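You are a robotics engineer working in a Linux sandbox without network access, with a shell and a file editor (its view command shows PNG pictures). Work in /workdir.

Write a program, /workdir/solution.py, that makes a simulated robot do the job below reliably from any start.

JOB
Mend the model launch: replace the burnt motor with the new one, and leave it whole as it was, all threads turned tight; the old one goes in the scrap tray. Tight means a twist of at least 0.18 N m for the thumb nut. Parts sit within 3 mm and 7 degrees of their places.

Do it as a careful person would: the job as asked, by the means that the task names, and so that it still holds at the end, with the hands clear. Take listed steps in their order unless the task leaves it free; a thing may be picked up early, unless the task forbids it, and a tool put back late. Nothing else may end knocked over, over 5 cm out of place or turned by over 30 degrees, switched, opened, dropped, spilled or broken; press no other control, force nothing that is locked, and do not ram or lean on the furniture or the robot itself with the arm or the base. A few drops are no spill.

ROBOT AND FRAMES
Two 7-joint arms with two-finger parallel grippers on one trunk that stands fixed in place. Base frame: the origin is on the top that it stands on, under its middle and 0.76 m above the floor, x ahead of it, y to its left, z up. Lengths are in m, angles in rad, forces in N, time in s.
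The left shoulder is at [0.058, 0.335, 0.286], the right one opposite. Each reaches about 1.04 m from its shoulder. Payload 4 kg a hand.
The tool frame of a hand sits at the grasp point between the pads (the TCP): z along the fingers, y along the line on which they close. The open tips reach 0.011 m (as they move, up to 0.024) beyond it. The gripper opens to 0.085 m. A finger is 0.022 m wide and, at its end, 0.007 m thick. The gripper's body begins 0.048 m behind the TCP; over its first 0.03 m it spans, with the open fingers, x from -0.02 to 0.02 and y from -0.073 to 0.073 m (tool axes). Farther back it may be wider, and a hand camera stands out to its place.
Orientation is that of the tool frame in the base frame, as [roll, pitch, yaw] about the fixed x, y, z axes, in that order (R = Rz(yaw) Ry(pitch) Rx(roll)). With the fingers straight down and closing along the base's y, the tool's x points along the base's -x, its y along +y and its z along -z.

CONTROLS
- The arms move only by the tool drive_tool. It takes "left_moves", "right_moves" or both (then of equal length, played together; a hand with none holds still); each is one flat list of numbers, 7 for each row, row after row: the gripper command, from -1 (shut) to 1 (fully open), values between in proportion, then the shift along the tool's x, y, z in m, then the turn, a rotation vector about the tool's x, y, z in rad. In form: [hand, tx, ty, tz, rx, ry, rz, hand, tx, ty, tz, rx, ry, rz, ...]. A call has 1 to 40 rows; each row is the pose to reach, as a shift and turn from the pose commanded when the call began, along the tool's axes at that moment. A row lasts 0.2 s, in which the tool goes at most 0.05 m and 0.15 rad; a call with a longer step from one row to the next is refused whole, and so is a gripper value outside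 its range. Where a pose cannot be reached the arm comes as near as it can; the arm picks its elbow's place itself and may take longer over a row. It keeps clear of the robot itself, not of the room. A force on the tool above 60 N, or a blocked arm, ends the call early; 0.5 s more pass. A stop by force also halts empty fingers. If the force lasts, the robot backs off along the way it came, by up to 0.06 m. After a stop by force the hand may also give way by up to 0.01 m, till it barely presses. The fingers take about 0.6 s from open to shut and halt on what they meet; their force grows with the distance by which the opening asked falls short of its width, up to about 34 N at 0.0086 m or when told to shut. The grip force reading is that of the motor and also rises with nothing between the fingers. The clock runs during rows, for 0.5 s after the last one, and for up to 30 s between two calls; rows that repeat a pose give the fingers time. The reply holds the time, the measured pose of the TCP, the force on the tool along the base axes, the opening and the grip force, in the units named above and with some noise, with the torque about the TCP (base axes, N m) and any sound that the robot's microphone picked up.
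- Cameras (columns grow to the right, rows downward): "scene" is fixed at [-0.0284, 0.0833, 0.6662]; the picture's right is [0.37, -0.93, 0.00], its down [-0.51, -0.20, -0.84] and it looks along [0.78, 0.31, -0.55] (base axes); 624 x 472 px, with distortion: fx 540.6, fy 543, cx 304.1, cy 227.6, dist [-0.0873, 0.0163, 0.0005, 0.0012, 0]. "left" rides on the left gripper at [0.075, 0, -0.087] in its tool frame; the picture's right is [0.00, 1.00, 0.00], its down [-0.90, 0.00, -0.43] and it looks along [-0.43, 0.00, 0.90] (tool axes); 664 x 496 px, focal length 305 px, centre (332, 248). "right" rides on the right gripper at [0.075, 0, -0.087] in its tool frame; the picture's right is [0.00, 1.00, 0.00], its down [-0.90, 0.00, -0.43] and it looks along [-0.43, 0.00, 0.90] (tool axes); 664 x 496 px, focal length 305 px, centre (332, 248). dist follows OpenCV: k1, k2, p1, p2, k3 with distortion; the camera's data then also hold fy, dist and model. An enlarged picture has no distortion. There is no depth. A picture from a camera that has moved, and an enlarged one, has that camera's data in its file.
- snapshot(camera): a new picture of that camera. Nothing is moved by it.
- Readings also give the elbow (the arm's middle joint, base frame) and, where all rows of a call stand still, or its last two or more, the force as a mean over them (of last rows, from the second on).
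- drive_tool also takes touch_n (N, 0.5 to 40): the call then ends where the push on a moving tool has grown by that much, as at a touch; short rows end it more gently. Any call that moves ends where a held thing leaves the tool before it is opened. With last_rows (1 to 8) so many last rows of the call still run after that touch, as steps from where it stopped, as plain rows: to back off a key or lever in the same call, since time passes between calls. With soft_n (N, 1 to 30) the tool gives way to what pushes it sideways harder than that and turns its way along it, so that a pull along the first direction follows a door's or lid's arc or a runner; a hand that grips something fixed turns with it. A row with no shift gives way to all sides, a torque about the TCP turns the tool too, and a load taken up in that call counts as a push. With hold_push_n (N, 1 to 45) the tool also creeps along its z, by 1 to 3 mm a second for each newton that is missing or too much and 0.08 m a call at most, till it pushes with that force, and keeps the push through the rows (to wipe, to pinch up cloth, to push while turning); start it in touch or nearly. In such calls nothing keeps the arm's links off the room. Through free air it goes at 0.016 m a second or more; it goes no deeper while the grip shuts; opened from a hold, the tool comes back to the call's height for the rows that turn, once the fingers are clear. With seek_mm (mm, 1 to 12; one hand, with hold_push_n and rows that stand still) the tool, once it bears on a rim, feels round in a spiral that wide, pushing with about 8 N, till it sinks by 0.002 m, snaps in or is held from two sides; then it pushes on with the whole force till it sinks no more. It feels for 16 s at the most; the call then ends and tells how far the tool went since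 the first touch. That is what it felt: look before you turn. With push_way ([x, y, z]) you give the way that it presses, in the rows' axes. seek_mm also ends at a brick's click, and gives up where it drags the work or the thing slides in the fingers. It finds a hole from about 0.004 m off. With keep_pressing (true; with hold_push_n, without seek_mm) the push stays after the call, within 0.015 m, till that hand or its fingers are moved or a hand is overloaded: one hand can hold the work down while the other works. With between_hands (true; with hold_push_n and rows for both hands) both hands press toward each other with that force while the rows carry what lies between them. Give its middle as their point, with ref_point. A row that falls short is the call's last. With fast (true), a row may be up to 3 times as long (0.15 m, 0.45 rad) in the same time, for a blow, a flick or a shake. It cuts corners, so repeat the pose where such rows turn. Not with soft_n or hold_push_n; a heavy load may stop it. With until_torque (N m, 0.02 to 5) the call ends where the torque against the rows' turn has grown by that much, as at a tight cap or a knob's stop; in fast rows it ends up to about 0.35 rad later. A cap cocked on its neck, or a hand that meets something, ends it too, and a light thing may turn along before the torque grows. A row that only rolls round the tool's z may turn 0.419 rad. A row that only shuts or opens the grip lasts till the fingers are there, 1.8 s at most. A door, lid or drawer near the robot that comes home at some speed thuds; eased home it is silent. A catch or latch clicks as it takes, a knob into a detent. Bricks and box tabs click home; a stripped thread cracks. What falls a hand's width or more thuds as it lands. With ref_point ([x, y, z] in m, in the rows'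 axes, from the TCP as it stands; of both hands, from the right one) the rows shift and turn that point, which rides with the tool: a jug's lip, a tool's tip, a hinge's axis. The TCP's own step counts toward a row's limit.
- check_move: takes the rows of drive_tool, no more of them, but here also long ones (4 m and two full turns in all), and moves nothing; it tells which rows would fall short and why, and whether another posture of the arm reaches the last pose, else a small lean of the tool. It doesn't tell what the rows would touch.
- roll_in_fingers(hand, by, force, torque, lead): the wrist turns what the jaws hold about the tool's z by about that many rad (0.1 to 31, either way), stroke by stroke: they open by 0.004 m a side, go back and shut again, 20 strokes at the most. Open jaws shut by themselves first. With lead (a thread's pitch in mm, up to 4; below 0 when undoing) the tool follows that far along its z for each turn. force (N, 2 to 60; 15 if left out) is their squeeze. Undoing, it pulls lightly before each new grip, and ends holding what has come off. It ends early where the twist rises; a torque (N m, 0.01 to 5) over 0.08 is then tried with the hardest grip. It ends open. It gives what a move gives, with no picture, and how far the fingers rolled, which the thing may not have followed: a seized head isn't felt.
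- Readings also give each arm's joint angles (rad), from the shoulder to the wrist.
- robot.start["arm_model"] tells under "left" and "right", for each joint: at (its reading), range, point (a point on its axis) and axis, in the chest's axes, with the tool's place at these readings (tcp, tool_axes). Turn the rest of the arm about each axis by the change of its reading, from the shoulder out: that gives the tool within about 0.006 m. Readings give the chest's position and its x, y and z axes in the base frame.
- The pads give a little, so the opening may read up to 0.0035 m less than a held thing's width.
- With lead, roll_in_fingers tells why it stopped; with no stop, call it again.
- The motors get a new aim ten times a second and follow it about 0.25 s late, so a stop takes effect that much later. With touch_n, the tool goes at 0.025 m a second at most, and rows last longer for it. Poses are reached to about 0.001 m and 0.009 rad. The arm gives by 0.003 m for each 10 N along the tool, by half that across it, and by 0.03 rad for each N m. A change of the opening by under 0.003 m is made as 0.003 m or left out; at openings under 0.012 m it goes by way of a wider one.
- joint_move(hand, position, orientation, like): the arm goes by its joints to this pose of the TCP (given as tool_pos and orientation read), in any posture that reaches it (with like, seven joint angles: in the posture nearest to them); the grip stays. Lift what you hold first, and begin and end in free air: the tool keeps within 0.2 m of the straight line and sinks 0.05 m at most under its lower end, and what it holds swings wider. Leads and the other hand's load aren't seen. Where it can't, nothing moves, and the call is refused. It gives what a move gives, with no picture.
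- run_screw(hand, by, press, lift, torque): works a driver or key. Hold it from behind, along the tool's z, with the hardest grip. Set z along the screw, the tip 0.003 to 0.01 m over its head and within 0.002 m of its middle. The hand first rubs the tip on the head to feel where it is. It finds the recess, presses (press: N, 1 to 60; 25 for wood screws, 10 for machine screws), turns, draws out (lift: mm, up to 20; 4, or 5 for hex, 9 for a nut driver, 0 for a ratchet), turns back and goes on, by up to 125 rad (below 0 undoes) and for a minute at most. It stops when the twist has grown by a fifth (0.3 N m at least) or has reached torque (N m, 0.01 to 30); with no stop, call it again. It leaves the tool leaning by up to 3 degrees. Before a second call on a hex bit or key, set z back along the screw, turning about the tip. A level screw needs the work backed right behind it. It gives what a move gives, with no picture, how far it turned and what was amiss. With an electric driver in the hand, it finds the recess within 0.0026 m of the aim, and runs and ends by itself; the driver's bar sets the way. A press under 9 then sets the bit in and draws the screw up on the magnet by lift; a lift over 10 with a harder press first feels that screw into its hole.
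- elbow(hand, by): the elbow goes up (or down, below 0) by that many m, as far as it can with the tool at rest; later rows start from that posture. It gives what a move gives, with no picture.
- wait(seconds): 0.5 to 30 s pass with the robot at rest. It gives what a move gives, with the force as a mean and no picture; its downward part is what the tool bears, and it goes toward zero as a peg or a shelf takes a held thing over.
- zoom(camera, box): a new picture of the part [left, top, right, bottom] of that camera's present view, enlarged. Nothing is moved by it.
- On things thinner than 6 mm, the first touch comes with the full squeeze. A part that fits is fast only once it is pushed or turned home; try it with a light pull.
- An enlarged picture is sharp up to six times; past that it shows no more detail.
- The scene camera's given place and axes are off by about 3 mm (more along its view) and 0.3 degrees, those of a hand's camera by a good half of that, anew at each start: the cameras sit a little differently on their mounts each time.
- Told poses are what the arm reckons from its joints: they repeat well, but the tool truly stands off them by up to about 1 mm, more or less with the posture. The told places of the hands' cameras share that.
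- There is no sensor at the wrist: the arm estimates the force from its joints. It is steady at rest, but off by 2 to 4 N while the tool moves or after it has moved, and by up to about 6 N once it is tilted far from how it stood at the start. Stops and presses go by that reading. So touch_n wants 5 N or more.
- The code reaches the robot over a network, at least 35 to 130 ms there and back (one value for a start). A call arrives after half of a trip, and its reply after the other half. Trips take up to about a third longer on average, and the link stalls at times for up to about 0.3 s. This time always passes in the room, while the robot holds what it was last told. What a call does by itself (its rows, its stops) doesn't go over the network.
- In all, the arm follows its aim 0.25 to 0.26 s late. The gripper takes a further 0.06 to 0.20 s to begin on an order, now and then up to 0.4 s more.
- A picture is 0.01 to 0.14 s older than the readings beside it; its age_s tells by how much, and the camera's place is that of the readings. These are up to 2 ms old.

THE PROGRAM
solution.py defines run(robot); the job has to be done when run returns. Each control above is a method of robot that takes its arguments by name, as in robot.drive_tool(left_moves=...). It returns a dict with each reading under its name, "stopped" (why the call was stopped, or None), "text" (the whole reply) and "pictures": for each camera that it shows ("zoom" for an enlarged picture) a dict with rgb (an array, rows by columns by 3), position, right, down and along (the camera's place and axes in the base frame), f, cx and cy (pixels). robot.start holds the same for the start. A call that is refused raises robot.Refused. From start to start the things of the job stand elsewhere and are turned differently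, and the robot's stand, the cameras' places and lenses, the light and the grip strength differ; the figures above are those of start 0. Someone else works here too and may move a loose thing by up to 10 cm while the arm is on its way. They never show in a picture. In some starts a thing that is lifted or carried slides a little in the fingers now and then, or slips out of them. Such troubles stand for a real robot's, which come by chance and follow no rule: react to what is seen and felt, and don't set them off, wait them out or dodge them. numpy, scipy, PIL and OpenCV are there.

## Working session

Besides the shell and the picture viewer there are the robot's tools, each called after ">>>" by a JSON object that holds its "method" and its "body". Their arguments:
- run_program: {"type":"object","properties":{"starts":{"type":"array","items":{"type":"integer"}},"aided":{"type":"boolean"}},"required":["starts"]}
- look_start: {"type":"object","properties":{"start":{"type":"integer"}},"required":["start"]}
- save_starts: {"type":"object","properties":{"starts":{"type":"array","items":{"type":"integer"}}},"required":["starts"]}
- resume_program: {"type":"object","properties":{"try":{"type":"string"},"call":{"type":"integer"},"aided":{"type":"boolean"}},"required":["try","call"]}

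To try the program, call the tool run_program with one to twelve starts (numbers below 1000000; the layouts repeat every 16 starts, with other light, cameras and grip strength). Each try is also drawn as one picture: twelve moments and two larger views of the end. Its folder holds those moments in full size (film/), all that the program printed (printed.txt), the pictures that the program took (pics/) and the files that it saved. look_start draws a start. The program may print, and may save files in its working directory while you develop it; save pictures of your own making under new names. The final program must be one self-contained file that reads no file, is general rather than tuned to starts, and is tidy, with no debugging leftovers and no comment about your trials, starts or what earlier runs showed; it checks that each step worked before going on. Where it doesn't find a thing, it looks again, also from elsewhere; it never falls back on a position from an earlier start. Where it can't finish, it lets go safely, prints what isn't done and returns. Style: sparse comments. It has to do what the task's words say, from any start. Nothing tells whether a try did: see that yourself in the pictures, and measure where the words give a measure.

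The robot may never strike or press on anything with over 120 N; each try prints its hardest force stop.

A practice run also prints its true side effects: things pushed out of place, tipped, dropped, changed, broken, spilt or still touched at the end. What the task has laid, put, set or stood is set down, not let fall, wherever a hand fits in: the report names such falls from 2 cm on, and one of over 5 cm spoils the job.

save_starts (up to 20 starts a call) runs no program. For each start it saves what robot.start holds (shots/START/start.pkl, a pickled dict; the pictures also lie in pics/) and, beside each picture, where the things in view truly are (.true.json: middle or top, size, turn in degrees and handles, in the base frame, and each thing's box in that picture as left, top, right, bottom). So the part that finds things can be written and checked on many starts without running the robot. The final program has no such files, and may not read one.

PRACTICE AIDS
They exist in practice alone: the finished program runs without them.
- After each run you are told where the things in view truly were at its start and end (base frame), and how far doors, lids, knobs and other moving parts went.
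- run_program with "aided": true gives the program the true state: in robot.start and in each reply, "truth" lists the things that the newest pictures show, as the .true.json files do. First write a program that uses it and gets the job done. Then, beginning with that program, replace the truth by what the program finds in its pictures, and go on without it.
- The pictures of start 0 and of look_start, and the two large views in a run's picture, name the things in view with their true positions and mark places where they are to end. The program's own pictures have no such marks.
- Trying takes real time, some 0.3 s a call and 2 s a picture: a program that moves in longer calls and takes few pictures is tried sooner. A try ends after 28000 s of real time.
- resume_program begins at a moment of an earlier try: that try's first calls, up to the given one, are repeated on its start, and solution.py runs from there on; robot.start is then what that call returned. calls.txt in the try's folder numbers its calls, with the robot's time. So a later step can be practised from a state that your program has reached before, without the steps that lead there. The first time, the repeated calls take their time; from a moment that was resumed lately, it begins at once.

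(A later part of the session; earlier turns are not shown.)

```bash
cd /workdir && cat src/e_bench.py
```

```text
# ---------------------------------------------------------------- the things

TABLE_HEIGHT = -0.02
TRAY_FLOOR = 4 * MM
PITCH, THREAD = 1 * MM, 6 * MM
APPROACH = 0.04


def turns(yaws, pitches=(0,), rolls=(0,)):
    return [rot(a * DEG * Z) @ rot(b * DEG * Y) @ rot(c * DEG * X) for a in yaws for b in pitches for c in rolls]


@dataclasses.dataclass(eq=False)
class Thing:
    name: str
    shape: Shape
    turns: list              # how it may lie, for a search
    mark: int = None         # the colour that gives it away
    grips: list = ()         # (cost, closing axis, middle, width)
    rests: list = ()         # (grips it then takes to fit it, the side that is up)
    seat: np.ndarray = None  # its place in the boat
    twins: list = ()         # turns that leave it the same
    play: tuple = (0,)       # shifts along the boat that its seat allows
    perch: float = 0         # how far above its seat it rests when loose
    lift: float = 0          # how far above that it is free
    short: float = 2.7 * MM  # how far short of its rest it may stop and still be in
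    pose: np.ndarray = None


def thumb_nut():
    flats = [rot(a * DEG * Z) @ X for a in range(15, 360, 30)]
    return Thing('thumb nut', nut_shape(), turns([0], [0, 180]) + turns(range(0, 360, 20), np.arange(1, 8) * 22.5),
                 BRASS, grips=[(0, axis, (0, 0, 0), 26.3) for axis in flats[:6]] + [(2, Z, (0, 0, -2.5), 16)],
                 rests=[(1, Z), (3, -Z)] + [(2, up) for up in flats], seat=pose((0, 0, 97.6 * MM)),
                 twins=turns(range(0, 360, 30)), perch=THREAD, lift=10 * MM, short=1.5 * MM)


def motor_clamp():
    grips = [(cost + abs(x) / 16, axis, (x, 0, 0), width)
             for cost, axis, width in ((0, Y, 20.2), (1, Z, 9.9)) for x in (0, -12, 12, -24, 24)]
    return Thing('motor clamp', clamp_shape(), turns(range(0, 180, 10), range(-24, 25, 12), range(0, 180, 30)),
                 ORANGE, grips=grips + [(2, X, (0, 0, 0), 80.2)], rests=[(1, Z), (1, -Z), (2, Y), (2, -Y)],
                 seat=pose((5 * MM, 0, 82 * MM)), twins=turns([0], [0], [0, 180]), lift=26 * MM)


def motor(name, body, cap, mark):
    across = [(abs(a) / 30, rot(a * DEG * X) @ Y, 30) for a in range(-36, 37, 12)] + [(0.5, Z, 23)]
    grips = [(cost + abs(x) / 8, axis, (x, 0, 0), width) for cost, axis, width in across for x in (0, -8, 8)]
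    return Thing(name, motor_shape(body, cap),
                 turns(range(0, 360, 15), (-20, 0, 20), range(0, 180, 45)) + turns(range(0, 180, 20), [-90]),
                 mark, grips=grips + [(2, X, (7.2, 0, 0), 56)], rests=[(1, Z), (1, -Z), (2, Y), (2, -Y), (2, X)],
                 seat=pose((35.85 * MM, 0, 65.5 * MM)), twins=turns([0], [0], [0, 180]),
                 play=(0, -0.6 * MM, 0.6 * MM), lift=20 * MM)


def gripper(opening):
    return gripper_shape(int(round(opening / MM)))


def opening_for(width):
    return min(width + 9 * MM, FULL_OPENING)


def cheapest(options, examine, limit):
    """Examines (cost, option) pairs, cheapest first; examine gives what one costs on top, and what comes of it."""
    best = np.inf, None
    for cost, option in sorted(options, key=lambda pair: pair[0])[:limit]:
        if cost + 0.2 >= best[0]:
            break
        extra, result = examine(option, best[0] - cost)
        if cost + extra < best[0]:
            best = cost + extra, result
    return best


def squeeze_cost(gap):
    """What it costs to bring the fingers this near to something."""
    return np.interp(min(gap, 1) / MM, (-0.51, -0.5, 0.5, 1.2, 4), (1e9, 12, 3, 0.4, 0))


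def awkwardness(tool):
    return (lean_of(tool) / (30 * DEG)) ** 2 + 0.2 * abs(wrist_angles(tool)[1])


def shallowness(depth):
    return np.interp(depth / MM, (1, 3, 7), (3, 0.5, 0))


class Bench:
    """What is known of the things and the table, and the plans that follow from it."""

    def __init__(self, other_hand):
        self.boat = Thing('launch', boat_shape(), turns(range(0, 360, 5)))
        self.tray = Thing('scrap tray', tray_shape(), turns(range(0, 180, 10)), RED)
        self.nut, self.clamp = thumb_nut(), motor_clamp()
        self.old, self.new = motor('burnt motor', CHARRED, None, CHARRED), motor('new motor', STEEL, RED, RED)
        self.parts = [self.nut, self.clamp, self.old, self.new]
        self.other_hand = gripper(FULL_OPENING), other_hand
        self.table = TABLE_HEIGHT
        self.cells = self.room = None
        self.chance = np.random.default_rng(0)

    def others(self, *skipped):
        return [(t.shape, t.pose) for t in (self.boat, self.tray, *self.parts)
                if t.pose is not None and t not in skipped]

    def seat(self, part):
        return self.boat.pose @ part.seat

    def aboard(self, part):
        x, y, z = apply(inv(self.boat.pose), part.pose[:3, 3]) / MM
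        return -175 < x < 206 and abs(y) < 62 and z > FLOOR_HEIGHT

    def ashore(self, part):
        return not self.aboard(part)

    def seated(self, part):
        miss = inv(self.seat(part)) @ part.pose
        tilt = angle(miss[:3, 2], Z)
        if part is not self.nut:
            tilt = min(np.linalg.norm(rotvec(miss[:3, :3] @ twin)) for twin in part.twins)
        return np.hypot(*miss[:2, 3]) < 2 * MM and -2.5 * MM < miss[2, 3] < part.perch + 2 * MM and tilt < 5 * DEG

    def over_tray(self, T):
        x, y, _ = apply(inv(self.tray.pose), T[:3, 3]) / MM
        return abs(x) < 50 and abs(y) < 35

    def in_tray(self, part):
        return self.over_tray(part.pose) and part.pose[2, 3] - self.table < 22 * MM and abs(part.pose[2, 0]) < 0.15

    def move_boat(self, T):
        for part in self.parts:
            if part.pose is not None and self.aboard(part):
                part.pose = T @ inv(self.boat.pose) @ part.pose
        self.boat.pose, self.table = T, T[2, 3]

    def gaps(self, points, others):
        """How far each point is from the nearest of the others, up to 4 cm."""
        gaps = np.full(len(points), 0.04)
        for shape, T in others:
            local = apply(inv(T), points)
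            near = (np.abs(local - shape.middle) < shape.half + 0.04).all(1)
            gaps[near] = np.minimum(gaps[near], shape.distance(local[near]))
        return gaps

    def gap(self, shape, T, *skipped):
        """How near a shape comes to the things, the other hand and the leaflet that leans back behind the boat."""
        points = apply(T, shape.hull)
        others = self.others(*skipped) + [self.other_hand]
        gaps = [self.gaps(points, others).min()]
        gaps += [self.gaps(apply(U, other.hull), [(shape, T)]).min() for other, U in others]
        if self.boat.pose is not None:
            far_side = apply(self.boat.pose, self.boat.shape.points)[:, 1].max() + 0.04
            gaps.append((far_side + 0.6 * (points[:, 2] - self.table) - points[:, 1]).min())
        return min(gaps)

    def height(self, shape, T):
        return (shape.hull @ T[2, :3]).min() + T[2, 3] - self.table

    def hand_gap(self, opening, T, *skipped):
        return min(self.gap(gripper(opening), T, *skipped), self.height(gripper(opening), T) + 2 * MM)

    def map_table(self, views):
        """Notes how much bare table lies round each spot; what is under the known things counts as bare."""
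        self.cells = self.boat.pose[:3, 3] + grid(5, 350, 350, 0)
        seen = np.array([view.shows(self.cells, self.others()) for view in views])
        plain = np.array([view.read(view.colours[STEEL], self.cells) > 0.4 for view in views])
        covered = np.minimum(*[self.gaps(self.cells + z * Z, self.others()) for z in (0.005, 0.07)]) < 0.012
        bare = (covered | seen.any(0) & (plain | ~seen).all(0)).astype(np.uint8).reshape(141, 141)
        self.room = cv2.distanceTransform(np.pad(bare, 1), cv2.DIST_L2, 5)[1:-1, 1:-1].ravel() * 5 * MM

    def spots(self, part, near):
        """Bare spots on the boat's near side, with their cost: roomy, close by and easy to reach is best."""
        free = np.minimum(*[self.gaps(self.cells + z * Z, self.others(part)) for z in (0.005, 0.07)])
        aside = -apply(inv(self.boat.pose), self.cells)[:, 1]
        cost = (12 * np.linalg.norm((self.cells - near)[:, :2], axis=1) + 60 * (0.04 - free)
                + 50 * np.maximum(0.065 - self.room, 0) + 40 * np.maximum(0.125 - aside, 0)
                + 25 * np.maximum(distance_out(self.cells) - 0.7, 0))
        cost[(self.room < 0.035) | (free < 0.016) | (aside < 0.08)] = np.inf
        spots = []
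        while len(spots) < 30 and np.isfinite(cost.min()):
            spots.append((cost.min(), self.cells[cost.argmin()]))
            cost[np.linalg.norm(self.cells - spots[-1][1], axis=1) < 0.014] = np.inf
        return spots

    def resting_places(self, thing, views, centre, radius):
        """Where within the radius a thing may lie, judged by what could bear it and by its colour."""
        others = self.others(thing)
        places = np.r_[centre[:2], self.table]
        if thing is self.tray:
            return places + grid(4, radius / MM, radius / MM, 0)
        places = places + 0.053 * Z + grid(4, radius / MM, radius / MM, 48)
        gaps = np.minimum(self.gaps(places, others), places[:, 2] - self.table)
        places = places[(gaps > 3 * MM) & (gaps < 22 * MM)]
        total = count = 0
        for view in views:
            scale = view.f * MM / view.project(places.mean(0))[1]
            layer = cv2.GaussianBlur(view.colours[thing.mark], (0, 0), 3 * scale)
            if thing is self.new:
                layer = cv2.dilate(layer, np.ones((int(36 * scale),) * 2))
                layer *= cv2.GaussianBlur(view.colours[STEEL], (0, 0), 3 * scale)
            shown = view.shows(places)
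            total, count = total + shown * view.read(layer, places), count + shown
        return places[np.argsort(-total / np.maximum(count, 2))[:1500]]

    def steady_poses(self, part, T):
        """The poses near T in which a part would stay: in its seat, or flat on the table or in the tray."""
        up = min((T[:3, :3] @ up for _, up in part.rests), key=lambda up: angle(up, Z))
        flat = pose(T[:3, 3], rot(swing(up, Z)) @ T[:3, :3])
        seat = min((self.seat(part) @ pose(turn=twin) for twin in part.twins),
                   key=lambda U: np.linalg.norm(rotvec(U.T @ T)))
        if part.perch:
            seat = at_height(pose(seat[:3, 3], flat[:3, :3]), np.clip(T[2, 3], seat[2, 3], seat[2, 3] + part.perch))
        flat = raised(flat, -self.height(part.shape, flat))
        if self.tray.pose is not None and self.over_tray(flat):
            flat = raised(flat, TRAY_FLOOR)
        return [U for U in (seat, flat)
                if np.linalg.norm((U - T)[:3, 3]) < 8 * MM and np.linalg.norm(rotvec(U.T @ T)) < 30 * DEG]

    def route(self, start, goal, load, margin, step):
        """A way to the goal that rises no higher over the things than the load needs; load is (shape, offset)s."""
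        path = [start] + between(start, goal, 0.012)
        lifts = np.zeros(len(path))
        for i, T in enumerate(path):
            while lifts[i] < 0.2:
                U = within_reach(raised(T, lifts[i]))
                gap = min(min(self.gap(shape, U @ G), self.height(shape, U @ G)) for shape, G in load)
                if gap >= margin:
                    break
                lifts[i] += max(margin - gap, 4 * MM)
        lifts = np.minimum(np.maximum.accumulate(lifts), np.maximum.accumulate(lifts[::-1])[::-1])
        lifts = sliding_window_view(np.pad(lifts, 1), 3).max(1)
        corners = [within_reach(raised(T, lift)) for T, lift in zip(path, lifts)]
        rows = [start] + (between(start, corners[0], step) + corners[:1] if lifts[0] else [])
        for corner, following in zip(corners, corners[1:] + [goal]):
            if len(between(rows[-1], following, step)) > 1:
                rows += between(rows[-1], corner, step)
        return rows[1:] + between(rows[-1], goal, step)

    def square_grasps(self, part):
        """Ways to take a part by its faces, as (cost, tool pose, width)."""
        for cost, axis, middle, width in part.grips:
            closing, middle, width = part.pose[:3, :3] @ axis, apply(part.pose, np.multiply(middle, MM)), width * MM
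            for side, pitch in itertools.product((1, -1), (0, 5, -5, 10, -10, 17, -17, 25, -25, 35, -35, 45, -45)):
                along = rot(closing * pitch * DEG) @ unit(closing[2] * closing - Z)
                T = pose(middle, np.c_[np.cross(side * closing, along), side * closing, along])
                T = backed(T, tip_length(width) - 7 * MM)
                if lean_of(T) > 50 * DEG or not reachable(T):
                    continue
                awkward = awkwardness(T)
                low = max(0, *[1.5 * MM - self.height(gripper(w), T) for w in (width, opening_for(width))])
                for rise in np.arange(low, 9 * MM, 2 * MM):
                    depth = 7 * MM + rise * along[2]
                    if depth > 0.9 * MM:
                        yield cost + awkward + shallowness(depth), raised(T, rise), width

    def rough_grasps(self, part):
        """Ways to take a part by whatever edges it shows, for where the fingers cannot get square to it."""
        points = apply(part.pose, part.shape.hull)
        middles = apply(part.pose, np.unique([middle for _, _, middle, _ in part.grips], axis=0) * MM)
        leans = [(0, 0)] + [(a * s, b * s) for a, b in ((1, 0), (0, 1)) for s in (-28, -17, -8, 8, 17, 28)]
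        for middle, yaw, lean in itertools.product(middles, range(0, 360, 15), leans):
            T = tool_pose(middle, yaw * DEG) @ pose(turn=rot(np.r_[lean, 0] * DEG))
            if not reachable(backed(T, 0.02)):
                continue
            local = apply(inv(T), points)
            local = local[np.abs(local[:, 0]) < 11 * MM]
            ends = [local[side * local[:, 1] > (side * local[:, 1]).max() - 0.8 * MM] for side in (-1, 1)]
            first, second = [end.mean(0) for end in ends]
            width, top = np.ptp(local[:, 1]), max(end[:, 2].min() for end in ends)
            cost = 4 + (angle(second - first, Y) / (22 * DEG)) ** 2 + awkwardness(T)
            cost += np.linalg.norm(middle - part.pose[:3, 3]) / 0.016
            for depth in np.array([8, 5, 3.2]) * MM if width < FULL_OPENING - 4 * MM else ():
                U = T @ pose((0, (first[1] + second[1]) / 2, top + depth - tip_length(width)))
                yield cost + shallowness(depth), U, width

    def fittings(self, part, grip, spare):
        """Tool poses that put a part in its seat from this grip, with their cost."""
        if abs(grip[1, 2]) > 0.25 or (abs(grip[1, 0]) > 0.25 and part is not self.nut):
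            return []
        tools = [(shift, self.seat(part) @ pose((shift, 0, part.perch), twin) @ inv(grip))
                 for twin in part.twins for shift in part.play]
        return [(2 * lean_of(T) + 0.2 * abs(wrist_angles(T)[1]) + 300 * abs(shift), T) for shift, T in tools
                if lean_of(T) < 20 * DEG and reachable(raised(T, part.lift), spare)]

    def restings(self, part, grip, goal):
        """The sides that a part can be set down on from this grip, with their cost; it may topple the last bit."""
        back = -grip[2, :3]
        options = []
        for steps, up in part.rests:
            lean = angle(up, back)
            topple = np.clip(lean - 36 * DEG, 0, 14 * DEG)
            if lean - topple < 50 * DEG:
                up = rot(unit(np.cross(up, back)) * topple) @ up
                cost = {'seat': 12, 'tray': 1, 'table': 2}[goal] * steps + 2 * lean ** 2 + 6 * topple
                options.append((cost, rot(swing(up, Z))))
        return options

    def lie(self, part, turn):
        """What this turn costs the next grip, and whether the part has to be righted from it.

        It best lies along the boat, and if on its side, with its top away from the boat, where the hand can lean.
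        """
        lies = [self.boat.pose[:3, :3].T @ turn @ twin for twin in part.twins]
        cost = min((np.hypot(*lie[:2, 0]) - lie[0, 0]) ** 2 + 6 * (np.hypot(*lie[:2, 2]) + lie[1, 2]) for lie in lies)
        return cost, max(lie[2, 2] for lie in lies) < 0.5

    def placing(self, part, grip, width, goal, near):
        """The best place for a held part on its way to the goal: (cost, (tool pose, 'seat', 'tray' or 'table'))."""
        opening = opening_for(width)

        def examine_seat(T, _):
            gap = self.hand_gap(opening, T, part)
            return squeeze_cost(gap) if gap > -0.3 * MM else np.inf, (T, 'seat')

        def examine_spot(option, allowance):
            turn, spot, kind = option
            T = pose(spot + 0.012 * Z, turn) @ inv(grip)
            leant = raised(within_reach(raised(T, 0.03), spot + 0.042 * Z), -0.03)
            topple = angle(T[:3, 2], leant[:3, 2])
            if topple > 28 * DEG or not reachable(leant) or 6 * topple > allowance:
                return np.inf, None
            floor = spot[2] - self.table
            T = raised(leant, floor - self.height(part.shape, leant @ grip))
            fall = max(floor + 1 * MM - self.height(gripper(opening), T), 0)
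            T = raised(T, fall)
            gap = min(self.gap(gripper(opening), T, part), self.gap(part.shape, raised(T @ grip, 6 * MM), part))
            crowding = np.interp(gap / MM, (0, 3, 20), (30, 3, 0)) if kind == 'table' else squeeze_cost(gap)
            return 6 * topple + 300 * fall + crowding if gap > 0 and fall < 0.01 else np.inf, (T, kind)

        if goal == 'seat':
            best = cheapest(self.fittings(part, grip, -7 * MM), examine_seat, 12)
            if best[1]:
                return best
        spots = [(cost, spot, 'table') for cost, spot in self.spots(part, near)]
        if goal == 'tray':
            spots = [(cost + 12, spot, kind) for cost, spot, kind in spots]
            spots.append((0, self.tray.pose[:3, 3] + TRAY_FLOOR * Z, 'tray'))
        options = []
        for (cost, rest), yaw in itertools.product(self.restings(part, grip, goal), range(0, 360, 15)):
            turn = rot((heading(self.boat.pose) + yaw * DEG) * Z) @ rest
            cost += 0.3 * abs(wrist_angles(pose(near, turn) @ inv(grip))[1])
            askew, upset = (0, False) if goal == 'tray' else self.lie(part, turn)
            options += [(cost + askew + extra + 60 * upset * max(distance_out(spot) - 0.65, 0), (turn, spot, kind))
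                        for extra, spot, kind in spots]
        return cheapest(options, examine_spot, 300)

    def fingers_fit(self, part, T, width):
        """A quick test of the fingertips alone."""
        half, tip = width / 2 + 2.5 * MM, tip_length(width + 5 * MM)
        corners = [(x * MM, side * (half + y * MM), tip - z * MM) for side in (-1, 1) for x in (-7, 7)
                   for y, z in ((0, 0), (7, 0), (12.5, 10), (13, 24), (15, 37))]
        corners = apply(T, corners)
        return min(self.gaps(corners, self.others(part)).min(), corners[:, 2].min() - self.table) > -0.5 * MM

    def best_grasp(self, part, goal, grasps, unrest):
        options, placings = [], []
        near = part.pose[:3, 3]
        spot_cost = min([cost for cost, _ in self.spots(part, near)], default=0)
        for cost, T, width in grasps:
            if self.fingers_fit(part, T, width) and reachable(backed(T, APPROACH), -7 * MM):
                grip = inv(T) @ part.pose
                onward = [c + spot_cost * (goal != 'tray') for c, _ in self.restings(part, grip, goal)]
                onward += [c for c, _ in self.fittings(part, grip, 4 * MM)] if goal == 'seat' else []
                if onward:
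                    options.append((cost + min(onward) + self.chance.uniform(0, unrest), (T, width, min(onward))))

        def examine(option, allowance):
            T, width, onward = option
            choices = []
            for extra, opening in (0, opening_for(width)), (1, min(width + 5 * MM, FULL_OPENING)):
                gap = np.inf
                for back in (0, 0.008, 0.02, APPROACH):
                    if extra + squeeze_cost(gap) < min(allowance, 50):
                        gap = min(gap, self.hand_gap(opening, backed(T, back)))
                choices.append((extra + squeeze_cost(gap), opening))
            extra, opening = min(choices)
            if extra >= min(allowance, 50) or len(placings) > 20:
                return np.inf, None
            placings.append(self.placing(part, inv(T) @ part.pose, width, goal, near)[0] - onward)
            return extra + max(placings[-1] - (0 if onward < spot_cost else 3), 0), (T, width, opening)

        return cheapest(options, examine, 2000)[1]

    def plan(self, part, goal, unrest):
        """The best grasp for taking a part toward its goal, if any: (tool pose, width, opening). Unrest varies it."""
        grasps, best = list(self.square_grasps(part)), None
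        if self.seated(part) or not self.aboard(part):
            best = self.best_grasp(part, goal, grasps, unrest)
        return best or self.best_grasp(part, goal, grasps + list(self.rough_grasps(part)), unrest)

    def dragging(self, part):
        """Where the shut fingertips can press on a part to draw it nearer or toward more room: (tool pose, shift)."""
        middle, (aft, abeam) = part.pose[:3, 3], self.boat.pose[:3, :2].T
        x, y, _ = apply(inv(self.boat.pose), middle)
        if self.aboard(part):
            shift = np.clip(0.1 - part.shape.radius - x, -0.04, 0.04) * aft
        else:
            too_far = np.clip(distance_out(middle) - 0.78, 0, 0.05)
            shift = 0.03 * np.sign(y) * abeam - too_far * rot(bearing(middle) * Z) @ X
        gaps = np.array([self.gap(part.shape, pose(s * shift) @ part.pose, part) for s in np.arange(9) / 8])
        shift = shift * np.cumprod(gaps[1:] > min(gaps[0], 0) - 2 * MM).mean()
        points = apply(part.pose, part.shape.hull)
        tops = some(points[points[:, 2] > points[:, 2].max() - 2 * MM], 60)
        options = []
        for top, yaw, lean in itertools.product(tops, range(0, 360, 90), (0, -8, 8, -20, 20, -35, 35)):
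            T = backed(tool_pose(top, heading(self.boat.pose) + yaw * DEG, lean * DEG * aft), tip_length(0))
            T = within_reach(T, top)
            tips = apply(T, gripper(0).hull)
            T = pose(top - tips[tips[:, 2] < tips[:, 2].min() + 1 * MM].mean(0)) @ T
            if reachable(T, -7 * MM) and reachable(pose(shift) @ T, -7 * MM):
                options.append((awkwardness(T) + np.linalg.norm(top - middle) / 0.015 + self.chance.uniform(0, 0.7), T))

        def examine(T, _):
            gap = min(self.hand_gap(0, pose(s * shift) @ T, part) for s in np.linspace(0, 1, 5))
            return squeeze_cost(gap - 1 * MM) if gap > 0.5 * MM else np.inf, (T, shift)

        best = cheapest(options, examine, 300)[1]
        if best is None or np.linalg.norm(shift) < 0.009:
            raise Stuck(f'the fingers find no room at the {part.name}')
        return best
```

>>> {"method": "run_program", "body": {"starts": [244,245,246,247,248,249,250,251,252,253,254,255], "aided": false}}

```text
start 244: the program ran to its end; ended at 562 s after 275 calls; force stops 0; side effects: none; picture: runs/052_start244/film.png
truly, at the start (base frame, m): launch hull middle [0.74, 0.482, 0.03], turned -2.0 degrees; new motor middle [0.615, 0.357, -0.008], turned 112.0 degrees; motor clamp middle [0.729, 0.482, 0.062], turned -2.0 degrees; thumb nut middle [0.724, 0.482, 0.075], turned -2.0 degrees; burnt motor middle [0.768, 0.481, 0.045], turned -2.0 degrees; scrap tray top [0.761, 0.315, -0.016], turned -63.0 degrees; launch leaflet middle [0.735, 0.736, 0.113], turned -1.0 degrees
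truly, at the end (base frame, m): launch hull middle [0.74, 0.481, 0.03], turned -1.0 degrees; new motor middle [0.767, 0.481, 0.045], turned -1.0 degrees; motor clamp middle [0.729, 0.481, 0.062], turned -1.0 degrees; thumb nut middle [0.724, 0.482, 0.075], turned 68.0 degrees; burnt motor middle [0.768, 0.315, -0.004], turned -2.0 degrees; scrap tray top [0.761, 0.315, -0.016], turned -63.0 degrees; launch leaflet middle [0.735, 0.736, 0.113], turned -1.0 degrees
The launch is mended.

start 245: the program ran to its end; ended at 647 s after 272 calls; force stops 0; side effects: none; picture: runs/052_start245/film.png
truly, at the start (base frame, m): launch hull middle [0.731, 0.474, 0.03], turned -4.0 degrees; new motor middle [0.619, 0.332, -0.008], turned -64.0 degrees; motor clamp middle [0.72, 0.475, 0.062], turned -4.0 degrees; thumb nut middle [0.715, 0.475, 0.075], turned -4.0 degrees; burnt motor middle [0.759, 0.472, 0.045], turned -4.0 degrees; scrap tray top [0.747, 0.331, -0.016], turned -178.0 degrees; launch leaflet middle [0.744, 0.757, 0.113], turned -1.0 degrees
truly, at the end (base frame, m): launch hull middle [0.732, 0.474, 0.03], turned -4.0 degrees; new motor middle [0.759, 0.472, 0.045], turned -4.0 degrees; motor clamp middle [0.721, 0.475, 0.062], turned -4.0 degrees; thumb nut middle [0.716, 0.475, 0.075], turned 86.0 degrees; burnt motor middle [0.751, 0.329, -0.004], turned -3.0 degrees; scrap tray top [0.747, 0.331, -0.016], turned -178.0 degrees; launch leaflet middle [0.744, 0.757, 0.113], turned -1.0 degrees
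The launch is mended.

start 246: the program ran to its end; ended at 632 s after 288 calls; force stops 0; side effects: none; picture: runs/052_start246/film.png
truly, at the start (base frame, m): launch hull middle [0.699, 0.459, 0.03], turned 15.0 degrees; new motor middle [0.612, 0.268, -0.008], turned -159.0 degrees; motor clamp middle [0.688, 0.456, 0.062], turned 15.0 degrees; thumb nut middle [0.683, 0.454, 0.075], turned 15.0 degrees; burnt motor middle [0.725, 0.466, 0.045], turned 15.0 degrees; scrap tray top [0.754, 0.28, -0.016], turned -5.0 degrees
truly, at the end (base frame, m): launch hull middle [0.698, 0.459, 0.03], turned 15.0 degrees; new motor middle [0.724, 0.466, 0.045], turned 15.0 degrees; motor clamp middle [0.688, 0.456, 0.062], turned 15.0 degrees; thumb nut middle [0.683, 0.454, 0.075], turned -121.0 degrees; burnt motor middle [0.762, 0.28, -0.004], turned 1.0 degrees; scrap tray top [0.754, 0.28, -0.016], turned -5.0 degrees
burnt motor: the part slipped out of the fingers
The launch is mended.

start 247: the program ran to its end; ended at 813 s after 354 calls; force stops 0; side effects: none; picture: runs/052_start247/film.png
truly, at the start (base frame, m): launch hull middle [0.736, 0.496, 0.03], turned 3.0 degrees; new motor middle [0.624, 0.276, -0.008], turned -105.0 degrees; motor clamp middle [0.725, 0.495, 0.062], turned 3.0 degrees; thumb nut middle [0.72, 0.495, 0.075], turned 3.0 degrees; burnt motor middle [0.764, 0.497, 0.045], turned 3.0 degrees; scrap tray top [0.799, 0.318, -0.016], turned 141.0 degrees; launch leaflet middle [0.754, 0.755, 0.113], turned -1.0 degrees
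truly, at the end (base frame, m): launch hull middle [0.736, 0.495, 0.03], turned 4.0 degrees; new motor middle [0.764, 0.498, 0.045], turned 4.0 degrees; motor clamp middle [0.726, 0.495, 0.062], turned 4.0 degrees; thumb nut middle [0.72, 0.494, 0.075], turned -101.0 degrees; burnt motor middle [0.807, 0.317, -0.004], turned -12.0 degrees; scrap tray top [0.799, 0.318, -0.016], turned 141.0 degrees; launch leaflet middle [0.754, 0.755, 0.113], turned -1.0 degrees
motor clamp: the part slipped out of the fingers
motor clamp: the part slipped out of the fingers
thumb nut: the part slipped out of the fingers
The launch is mended.

start 248: the program ran to its end; ended at 582 s after 293 calls; force stops 0; side effects: none; picture: runs/052_start248/film.png
truly, at the start (base frame, m): launch hull middle [0.74, 0.468, 0.03], turned -7.0 degrees; new motor middle [0.664, 0.3, -0.008], turned 8.0 degrees; motor clamp middle [0.729, 0.47, 0.062], turned -7.0 degrees; thumb nut middle [0.724, 0.47, 0.075], turned -7.0 degrees; burnt motor middle [0.767, 0.465, 0.045], turned -7.0 degrees; scrap tray top [0.821, 0.284, -0.016], turned -155.0 degrees; launch leaflet middle [0.809, 0.749, 0.113], turned 1.0 degrees
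truly, at the end (base frame, m): launch hull middle [0.74, 0.468, 0.03], turned -7.0 degrees; new motor middle [0.767, 0.465, 0.045], turned -7.0 degrees; motor clamp middle [0.729, 0.47, 0.062], turned -7.0 degrees; thumb nut middle [0.724, 0.47, 0.075], turned -82.0 degrees; burnt motor middle [0.829, 0.284, -0.004], turned -7.0 degrees; scrap tray top [0.821, 0.284, -0.016], turned -155.0 degrees; launch leaflet middle [0.809, 0.749, 0.113], turned 1.0 degrees
The launch is mended.

start 249: the program ran to its end; ended at 633 s after 293 calls; force stops 0; side effects: none; picture: runs/052_start249/film.png
truly, at the start (base frame, m): launch hull middle [0.735, 0.463, 0.03], turned -5.0 degrees; new motor middle [0.68, 0.295, -0.008], turned -90.0 degrees; motor clamp middle [0.724, 0.464, 0.062], turned -5.0 degrees; thumb nut middle [0.719, 0.464, 0.075], turned -5.0 degrees; burnt motor middle [0.762, 0.46, 0.045], turned -5.0 degrees; scrap tray top [0.858, 0.263, -0.016], turned -3.0 degrees; launch leaflet middle [0.743, 0.704, 0.113], turned 6.0 degrees
truly, at the end (base frame, m): launch hull middle [0.735, 0.463, 0.03], turned -5.0 degrees; new motor middle [0.763, 0.46, 0.045], turned -6.0 degrees; motor clamp middle [0.724, 0.464, 0.062], turned -5.0 degrees; thumb nut middle [0.719, 0.465, 0.075], turned 30.0 degrees; burnt motor middle [0.865, 0.262, -0.004], turned -5.0 degrees; scrap tray top [0.858, 0.263, -0.016], turned -3.0 degrees; launch leaflet middle [0.743, 0.704, 0.113], turned 6.0 degrees
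new motor: it is not where it was
The launch is mended.

start 250: the program ran to its end; ended at 591 s after 271 calls; force stops 0; side effects: none; picture: runs/052_start250/film.png
truly, at the start (base frame, m): launch hull middle [0.726, 0.518, 0.03], turned -21.0 degrees; new motor middle [0.646, 0.312, -0.008], turned 132.0 degrees; motor clamp middle [0.716, 0.522, 0.062], turned -21.0 degrees; thumb nut middle [0.711, 0.524, 0.075], turned -21.0 degrees; burnt motor middle [0.752, 0.509, 0.045], turned -21.0 degrees; scrap tray top [0.831, 0.326, -0.016], turned 9.0 degrees
truly, at the end (base frame, m): launch hull middle [0.726, 0.518, 0.03], turned -20.0 degrees; new motor middle [0.751, 0.509, 0.045], turned -20.0 degrees; motor clamp middle [0.715, 0.523, 0.062], turned -20.0 degrees; thumb nut middle [0.711, 0.524, 0.075], turned 51.0 degrees; burnt motor middle [0.839, 0.325, -0.004], turned -5.0 degrees; scrap tray top [0.831, 0.326, -0.016], turned 9.0 degrees
The launch is mended.

start 251: the program ran to its end; ended at 676 s after 312 calls; force stops 0; side effects: none; picture: runs/052_start251/film.png
truly, at the start (base frame, m): launch hull middle [0.727, 0.498, 0.03], turned 6.0 degrees; new motor middle [0.861, 0.338, -0.008], turned 107.0 degrees; motor clamp middle [0.716, 0.497, 0.062], turned 6.0 degrees; thumb nut middle [0.711, 0.496, 0.075], turned 6.0 degrees; burnt motor middle [0.755, 0.501, 0.045], turned 6.0 degrees; scrap tray top [0.598, 0.275, -0.016], turned -14.0 degrees; launch leaflet middle [0.737, 0.751, 0.113], turned -2.0 degrees
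truly, at the end (base frame, m): launch hull middle [0.727, 0.498, 0.03], turned 6.0 degrees; new motor middle [0.755, 0.501, 0.045], turned 6.0 degrees; motor clamp middle [0.717, 0.496, 0.062], turned 6.0 degrees; thumb nut middle [0.711, 0.496, 0.075], turned -161.0 degrees; burnt motor middle [0.605, 0.274, -0.004], turned -8.0 degrees; scrap tray top [0.598, 0.275, -0.016], turned -14.0 degrees; launch leaflet middle [0.737, 0.751, 0.113], turned -2.0 degrees
new motor: the part slipped out of the fingers
thumb nut: the part slipped out of the fingers
thumb nut: the part slipped out of the fingers
The launch is mended.

start 252: the program ran to its end; ended at 598 s after 279 calls; force stops 0; side effects: none; picture: runs/052_start252/film.png
truly, at the start (base frame, m): launch hull middle [0.71, 0.462, 0.03], turned -4.0 degrees; new motor middle [0.608, 0.34, -0.008], turned -119.0 degrees; motor clamp middle [0.699, 0.462, 0.062], turned -4.0 degrees; thumb nut middle [0.694, 0.463, 0.075], turned -4.0 degrees; burnt motor middle [0.738, 0.46, 0.045], turned -4.0 degrees; scrap tray top [0.895, 0.293, -0.016], turned 37.0 degrees; launch leaflet middle [0.736, 0.737, 0.113], turned 2.0 degrees
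truly, at the end (base frame, m): launch hull middle [0.71, 0.463, 0.03], turned -5.0 degrees; new motor middle [0.737, 0.461, 0.045], turned -5.0 degrees; motor clamp middle [0.699, 0.464, 0.062], turned -5.0 degrees; thumb nut middle [0.694, 0.464, 0.075], turned -119.0 degrees; burnt motor middle [0.903, 0.292, -0.004], turned -5.0 degrees; scrap tray top [0.895, 0.293, -0.016], turned 37.0 degrees; launch leaflet middle [0.736, 0.737, 0.113], turned 2.0 degrees
The launch is mended.

start 253: the program ran to its end; ended at 636 s after 258 calls; force stops 0; side effects: none; picture: runs/052_start253/film.png
truly, at the start (base frame, m): launch hull middle [0.744, 0.46, 0.03], turned 7.0 degrees; new motor middle [0.597, 0.304, -0.008], turned 7.0 degrees; motor clamp middle [0.733, 0.459, 0.062], turned 7.0 degrees; thumb nut middle [0.728, 0.458, 0.075], turned 7.0 degrees; burnt motor middle [0.772, 0.463, 0.045], turned 7.0 degrees; scrap tray top [0.743, 0.293, -0.016], turned -81.0 degrees
truly, at the end (base frame, m): launch hull middle [0.744, 0.46, 0.03], turned 7.0 degrees; new motor middle [0.772, 0.464, 0.045], turned 7.0 degrees; motor clamp middle [0.734, 0.46, 0.062], turned 6.0 degrees; thumb nut middle [0.729, 0.459, 0.075], turned 22.0 degrees; burnt motor middle [0.751, 0.293, -0.004], turned -8.0 degrees; scrap tray top [0.743, 0.293, -0.016], turned -81.0 degrees
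The launch is mended.

start 254: the program ran to its end; ended at 624 s after 283 calls; force stops 0; side effects: none; picture: runs/052_start254/film.png
truly, at the start (base frame, m): launch hull middle [0.73, 0.502, 0.03], turned -5.0 degrees; new motor middle [0.569, 0.276, -0.008], turned -27.0 degrees; motor clamp middle [0.719, 0.503, 0.062], turned -5.0 degrees; thumb nut middle [0.714, 0.503, 0.075], turned -5.0 degrees; burnt motor middle [0.758, 0.499, 0.045], turned -5.0 degrees; scrap tray top [0.898, 0.333, -0.016], turned -155.0 degrees
truly, at the end (base frame, m): launch hull middle [0.73, 0.502, 0.03], turned -5.0 degrees; new motor middle [0.758, 0.5, 0.045], turned -5.0 degrees; motor clamp middle [0.72, 0.503, 0.062], turned -5.0 degrees; thumb nut middle [0.715, 0.503, 0.075], turned -60.0 degrees; burnt motor middle [0.904, 0.332, -0.004], turned -5.0 degrees; scrap tray top [0.898, 0.333, -0.016], turned -155.0 degrees
The launch is mended.

start 255: the program ran to its end; ended at 631 s after 288 calls; force stops 0; side effects: none; picture: runs/052_start255/film.png
truly, at the start (base frame, m): launch hull middle [0.728, 0.471, 0.03], turned -12.0 degrees; new motor middle [0.728, 0.288, -0.008], turned -103.0 degrees; motor clamp middle [0.717, 0.473, 0.062], turned -12.0 degrees; thumb nut middle [0.712, 0.474, 0.075], turned -12.0 degrees; burnt motor middle [0.755, 0.465, 0.045], turned -12.0 degrees; scrap tray top [0.594, 0.287, -0.016], turned 161.0 degrees; scrap tray middle [0.594, 0.287, -0.006], turned 161.0 degrees
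truly, at the end (base frame, m): launch hull middle [0.728, 0.471, 0.03], turned -12.0 degrees; new motor middle [0.755, 0.465, 0.045], turned -12.0 degrees; motor clamp middle [0.717, 0.473, 0.062], turned -12.0 degrees; thumb nut middle [0.712, 0.474, 0.075], turned -152.0 degrees; burnt motor middle [0.602, 0.288, -0.004], turned 3.0 degrees; scrap tray top [0.594, 0.287, -0.016], turned 161.0 degrees; scrap tray middle [0.594, 0.287, -0.006], turned 161.0 degrees
The launch is mended.
```

View /workdir/runs/052_start247/film.png

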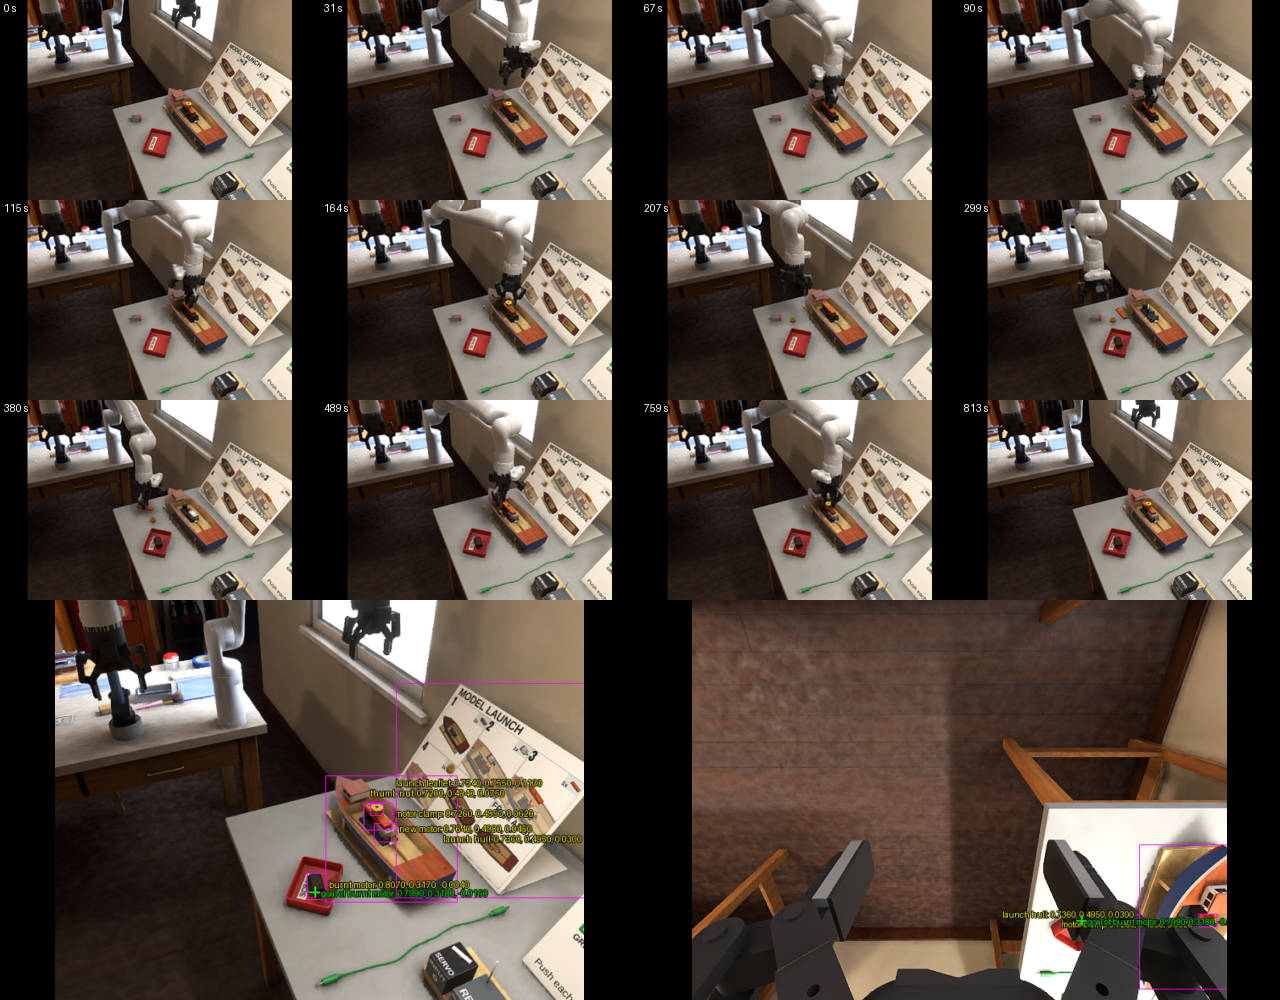

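View /workdir/runs/052_start251/film.png

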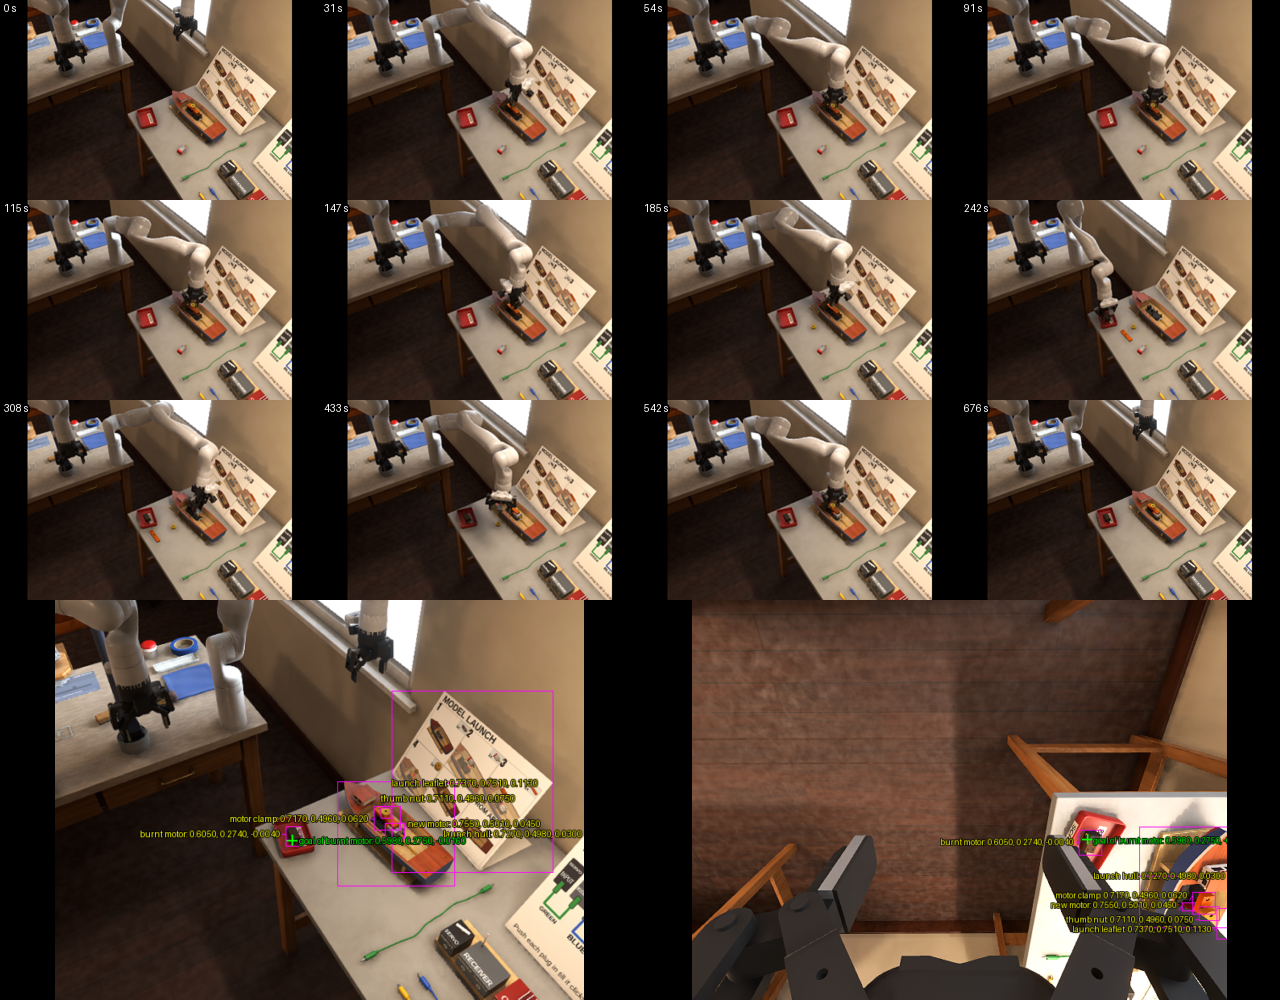

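```bash
cd /workdir && cp solution.py old/solution_v23_clean.py && ls runs/052_start247 runs/052_start247/film && tail -n 25 runs/052_start247/calls.txt | cut -c1-220; for s in 244 245 246 247 248 249 250 251 252 253 254 255; do echo $s $(grep -c roll_in_fingers runs/052_start$s/calls.txt); done
```

```text
runs/052_start247:
calls.txt
film
film.png
pics
printed.txt
solution.py

runs/052_start247/film:
00_0s.png
01_31s.png
02_67s.png
03_90s.png
04_115s.png
05_164s.png
06_207s.png
07_299s.png
08_380s.png
09_489s.png
10_759s.png
11_813s.png
330 700.7 s roll_in_fingers
331 759.4 s roll_in_fingers
332 774.6 s roll_in_fingers
333 775.8 s drive_tool
334 776.8 s drive_tool
335 777.8 s drive_tool
336 778.7 s drive_tool
337 780.1 s drive_tool
338 781.3 s drive_tool
339 782.5 s drive_tool
340 782.5 s zoom
341 785.6 s drive_tool
342 785.6 s zoom
343 788.4 s drive_tool
344 788.4 s zoom
345 791.4 s drive_tool
346 791.5 s zoom
347 794.7 s drive_tool
348 794.7 s zoom
349 797.4 s drive_tool
350 797.4 s zoom
351 800.6 s drive_tool
352 800.7 s zoom
353 809.2 s drive_tool
354 812.7 s drive_tool
244 1
245 4
246 1
247 4
248 1
249 1
250 1
251 2
252 1
253 3
254 1
255 1
```

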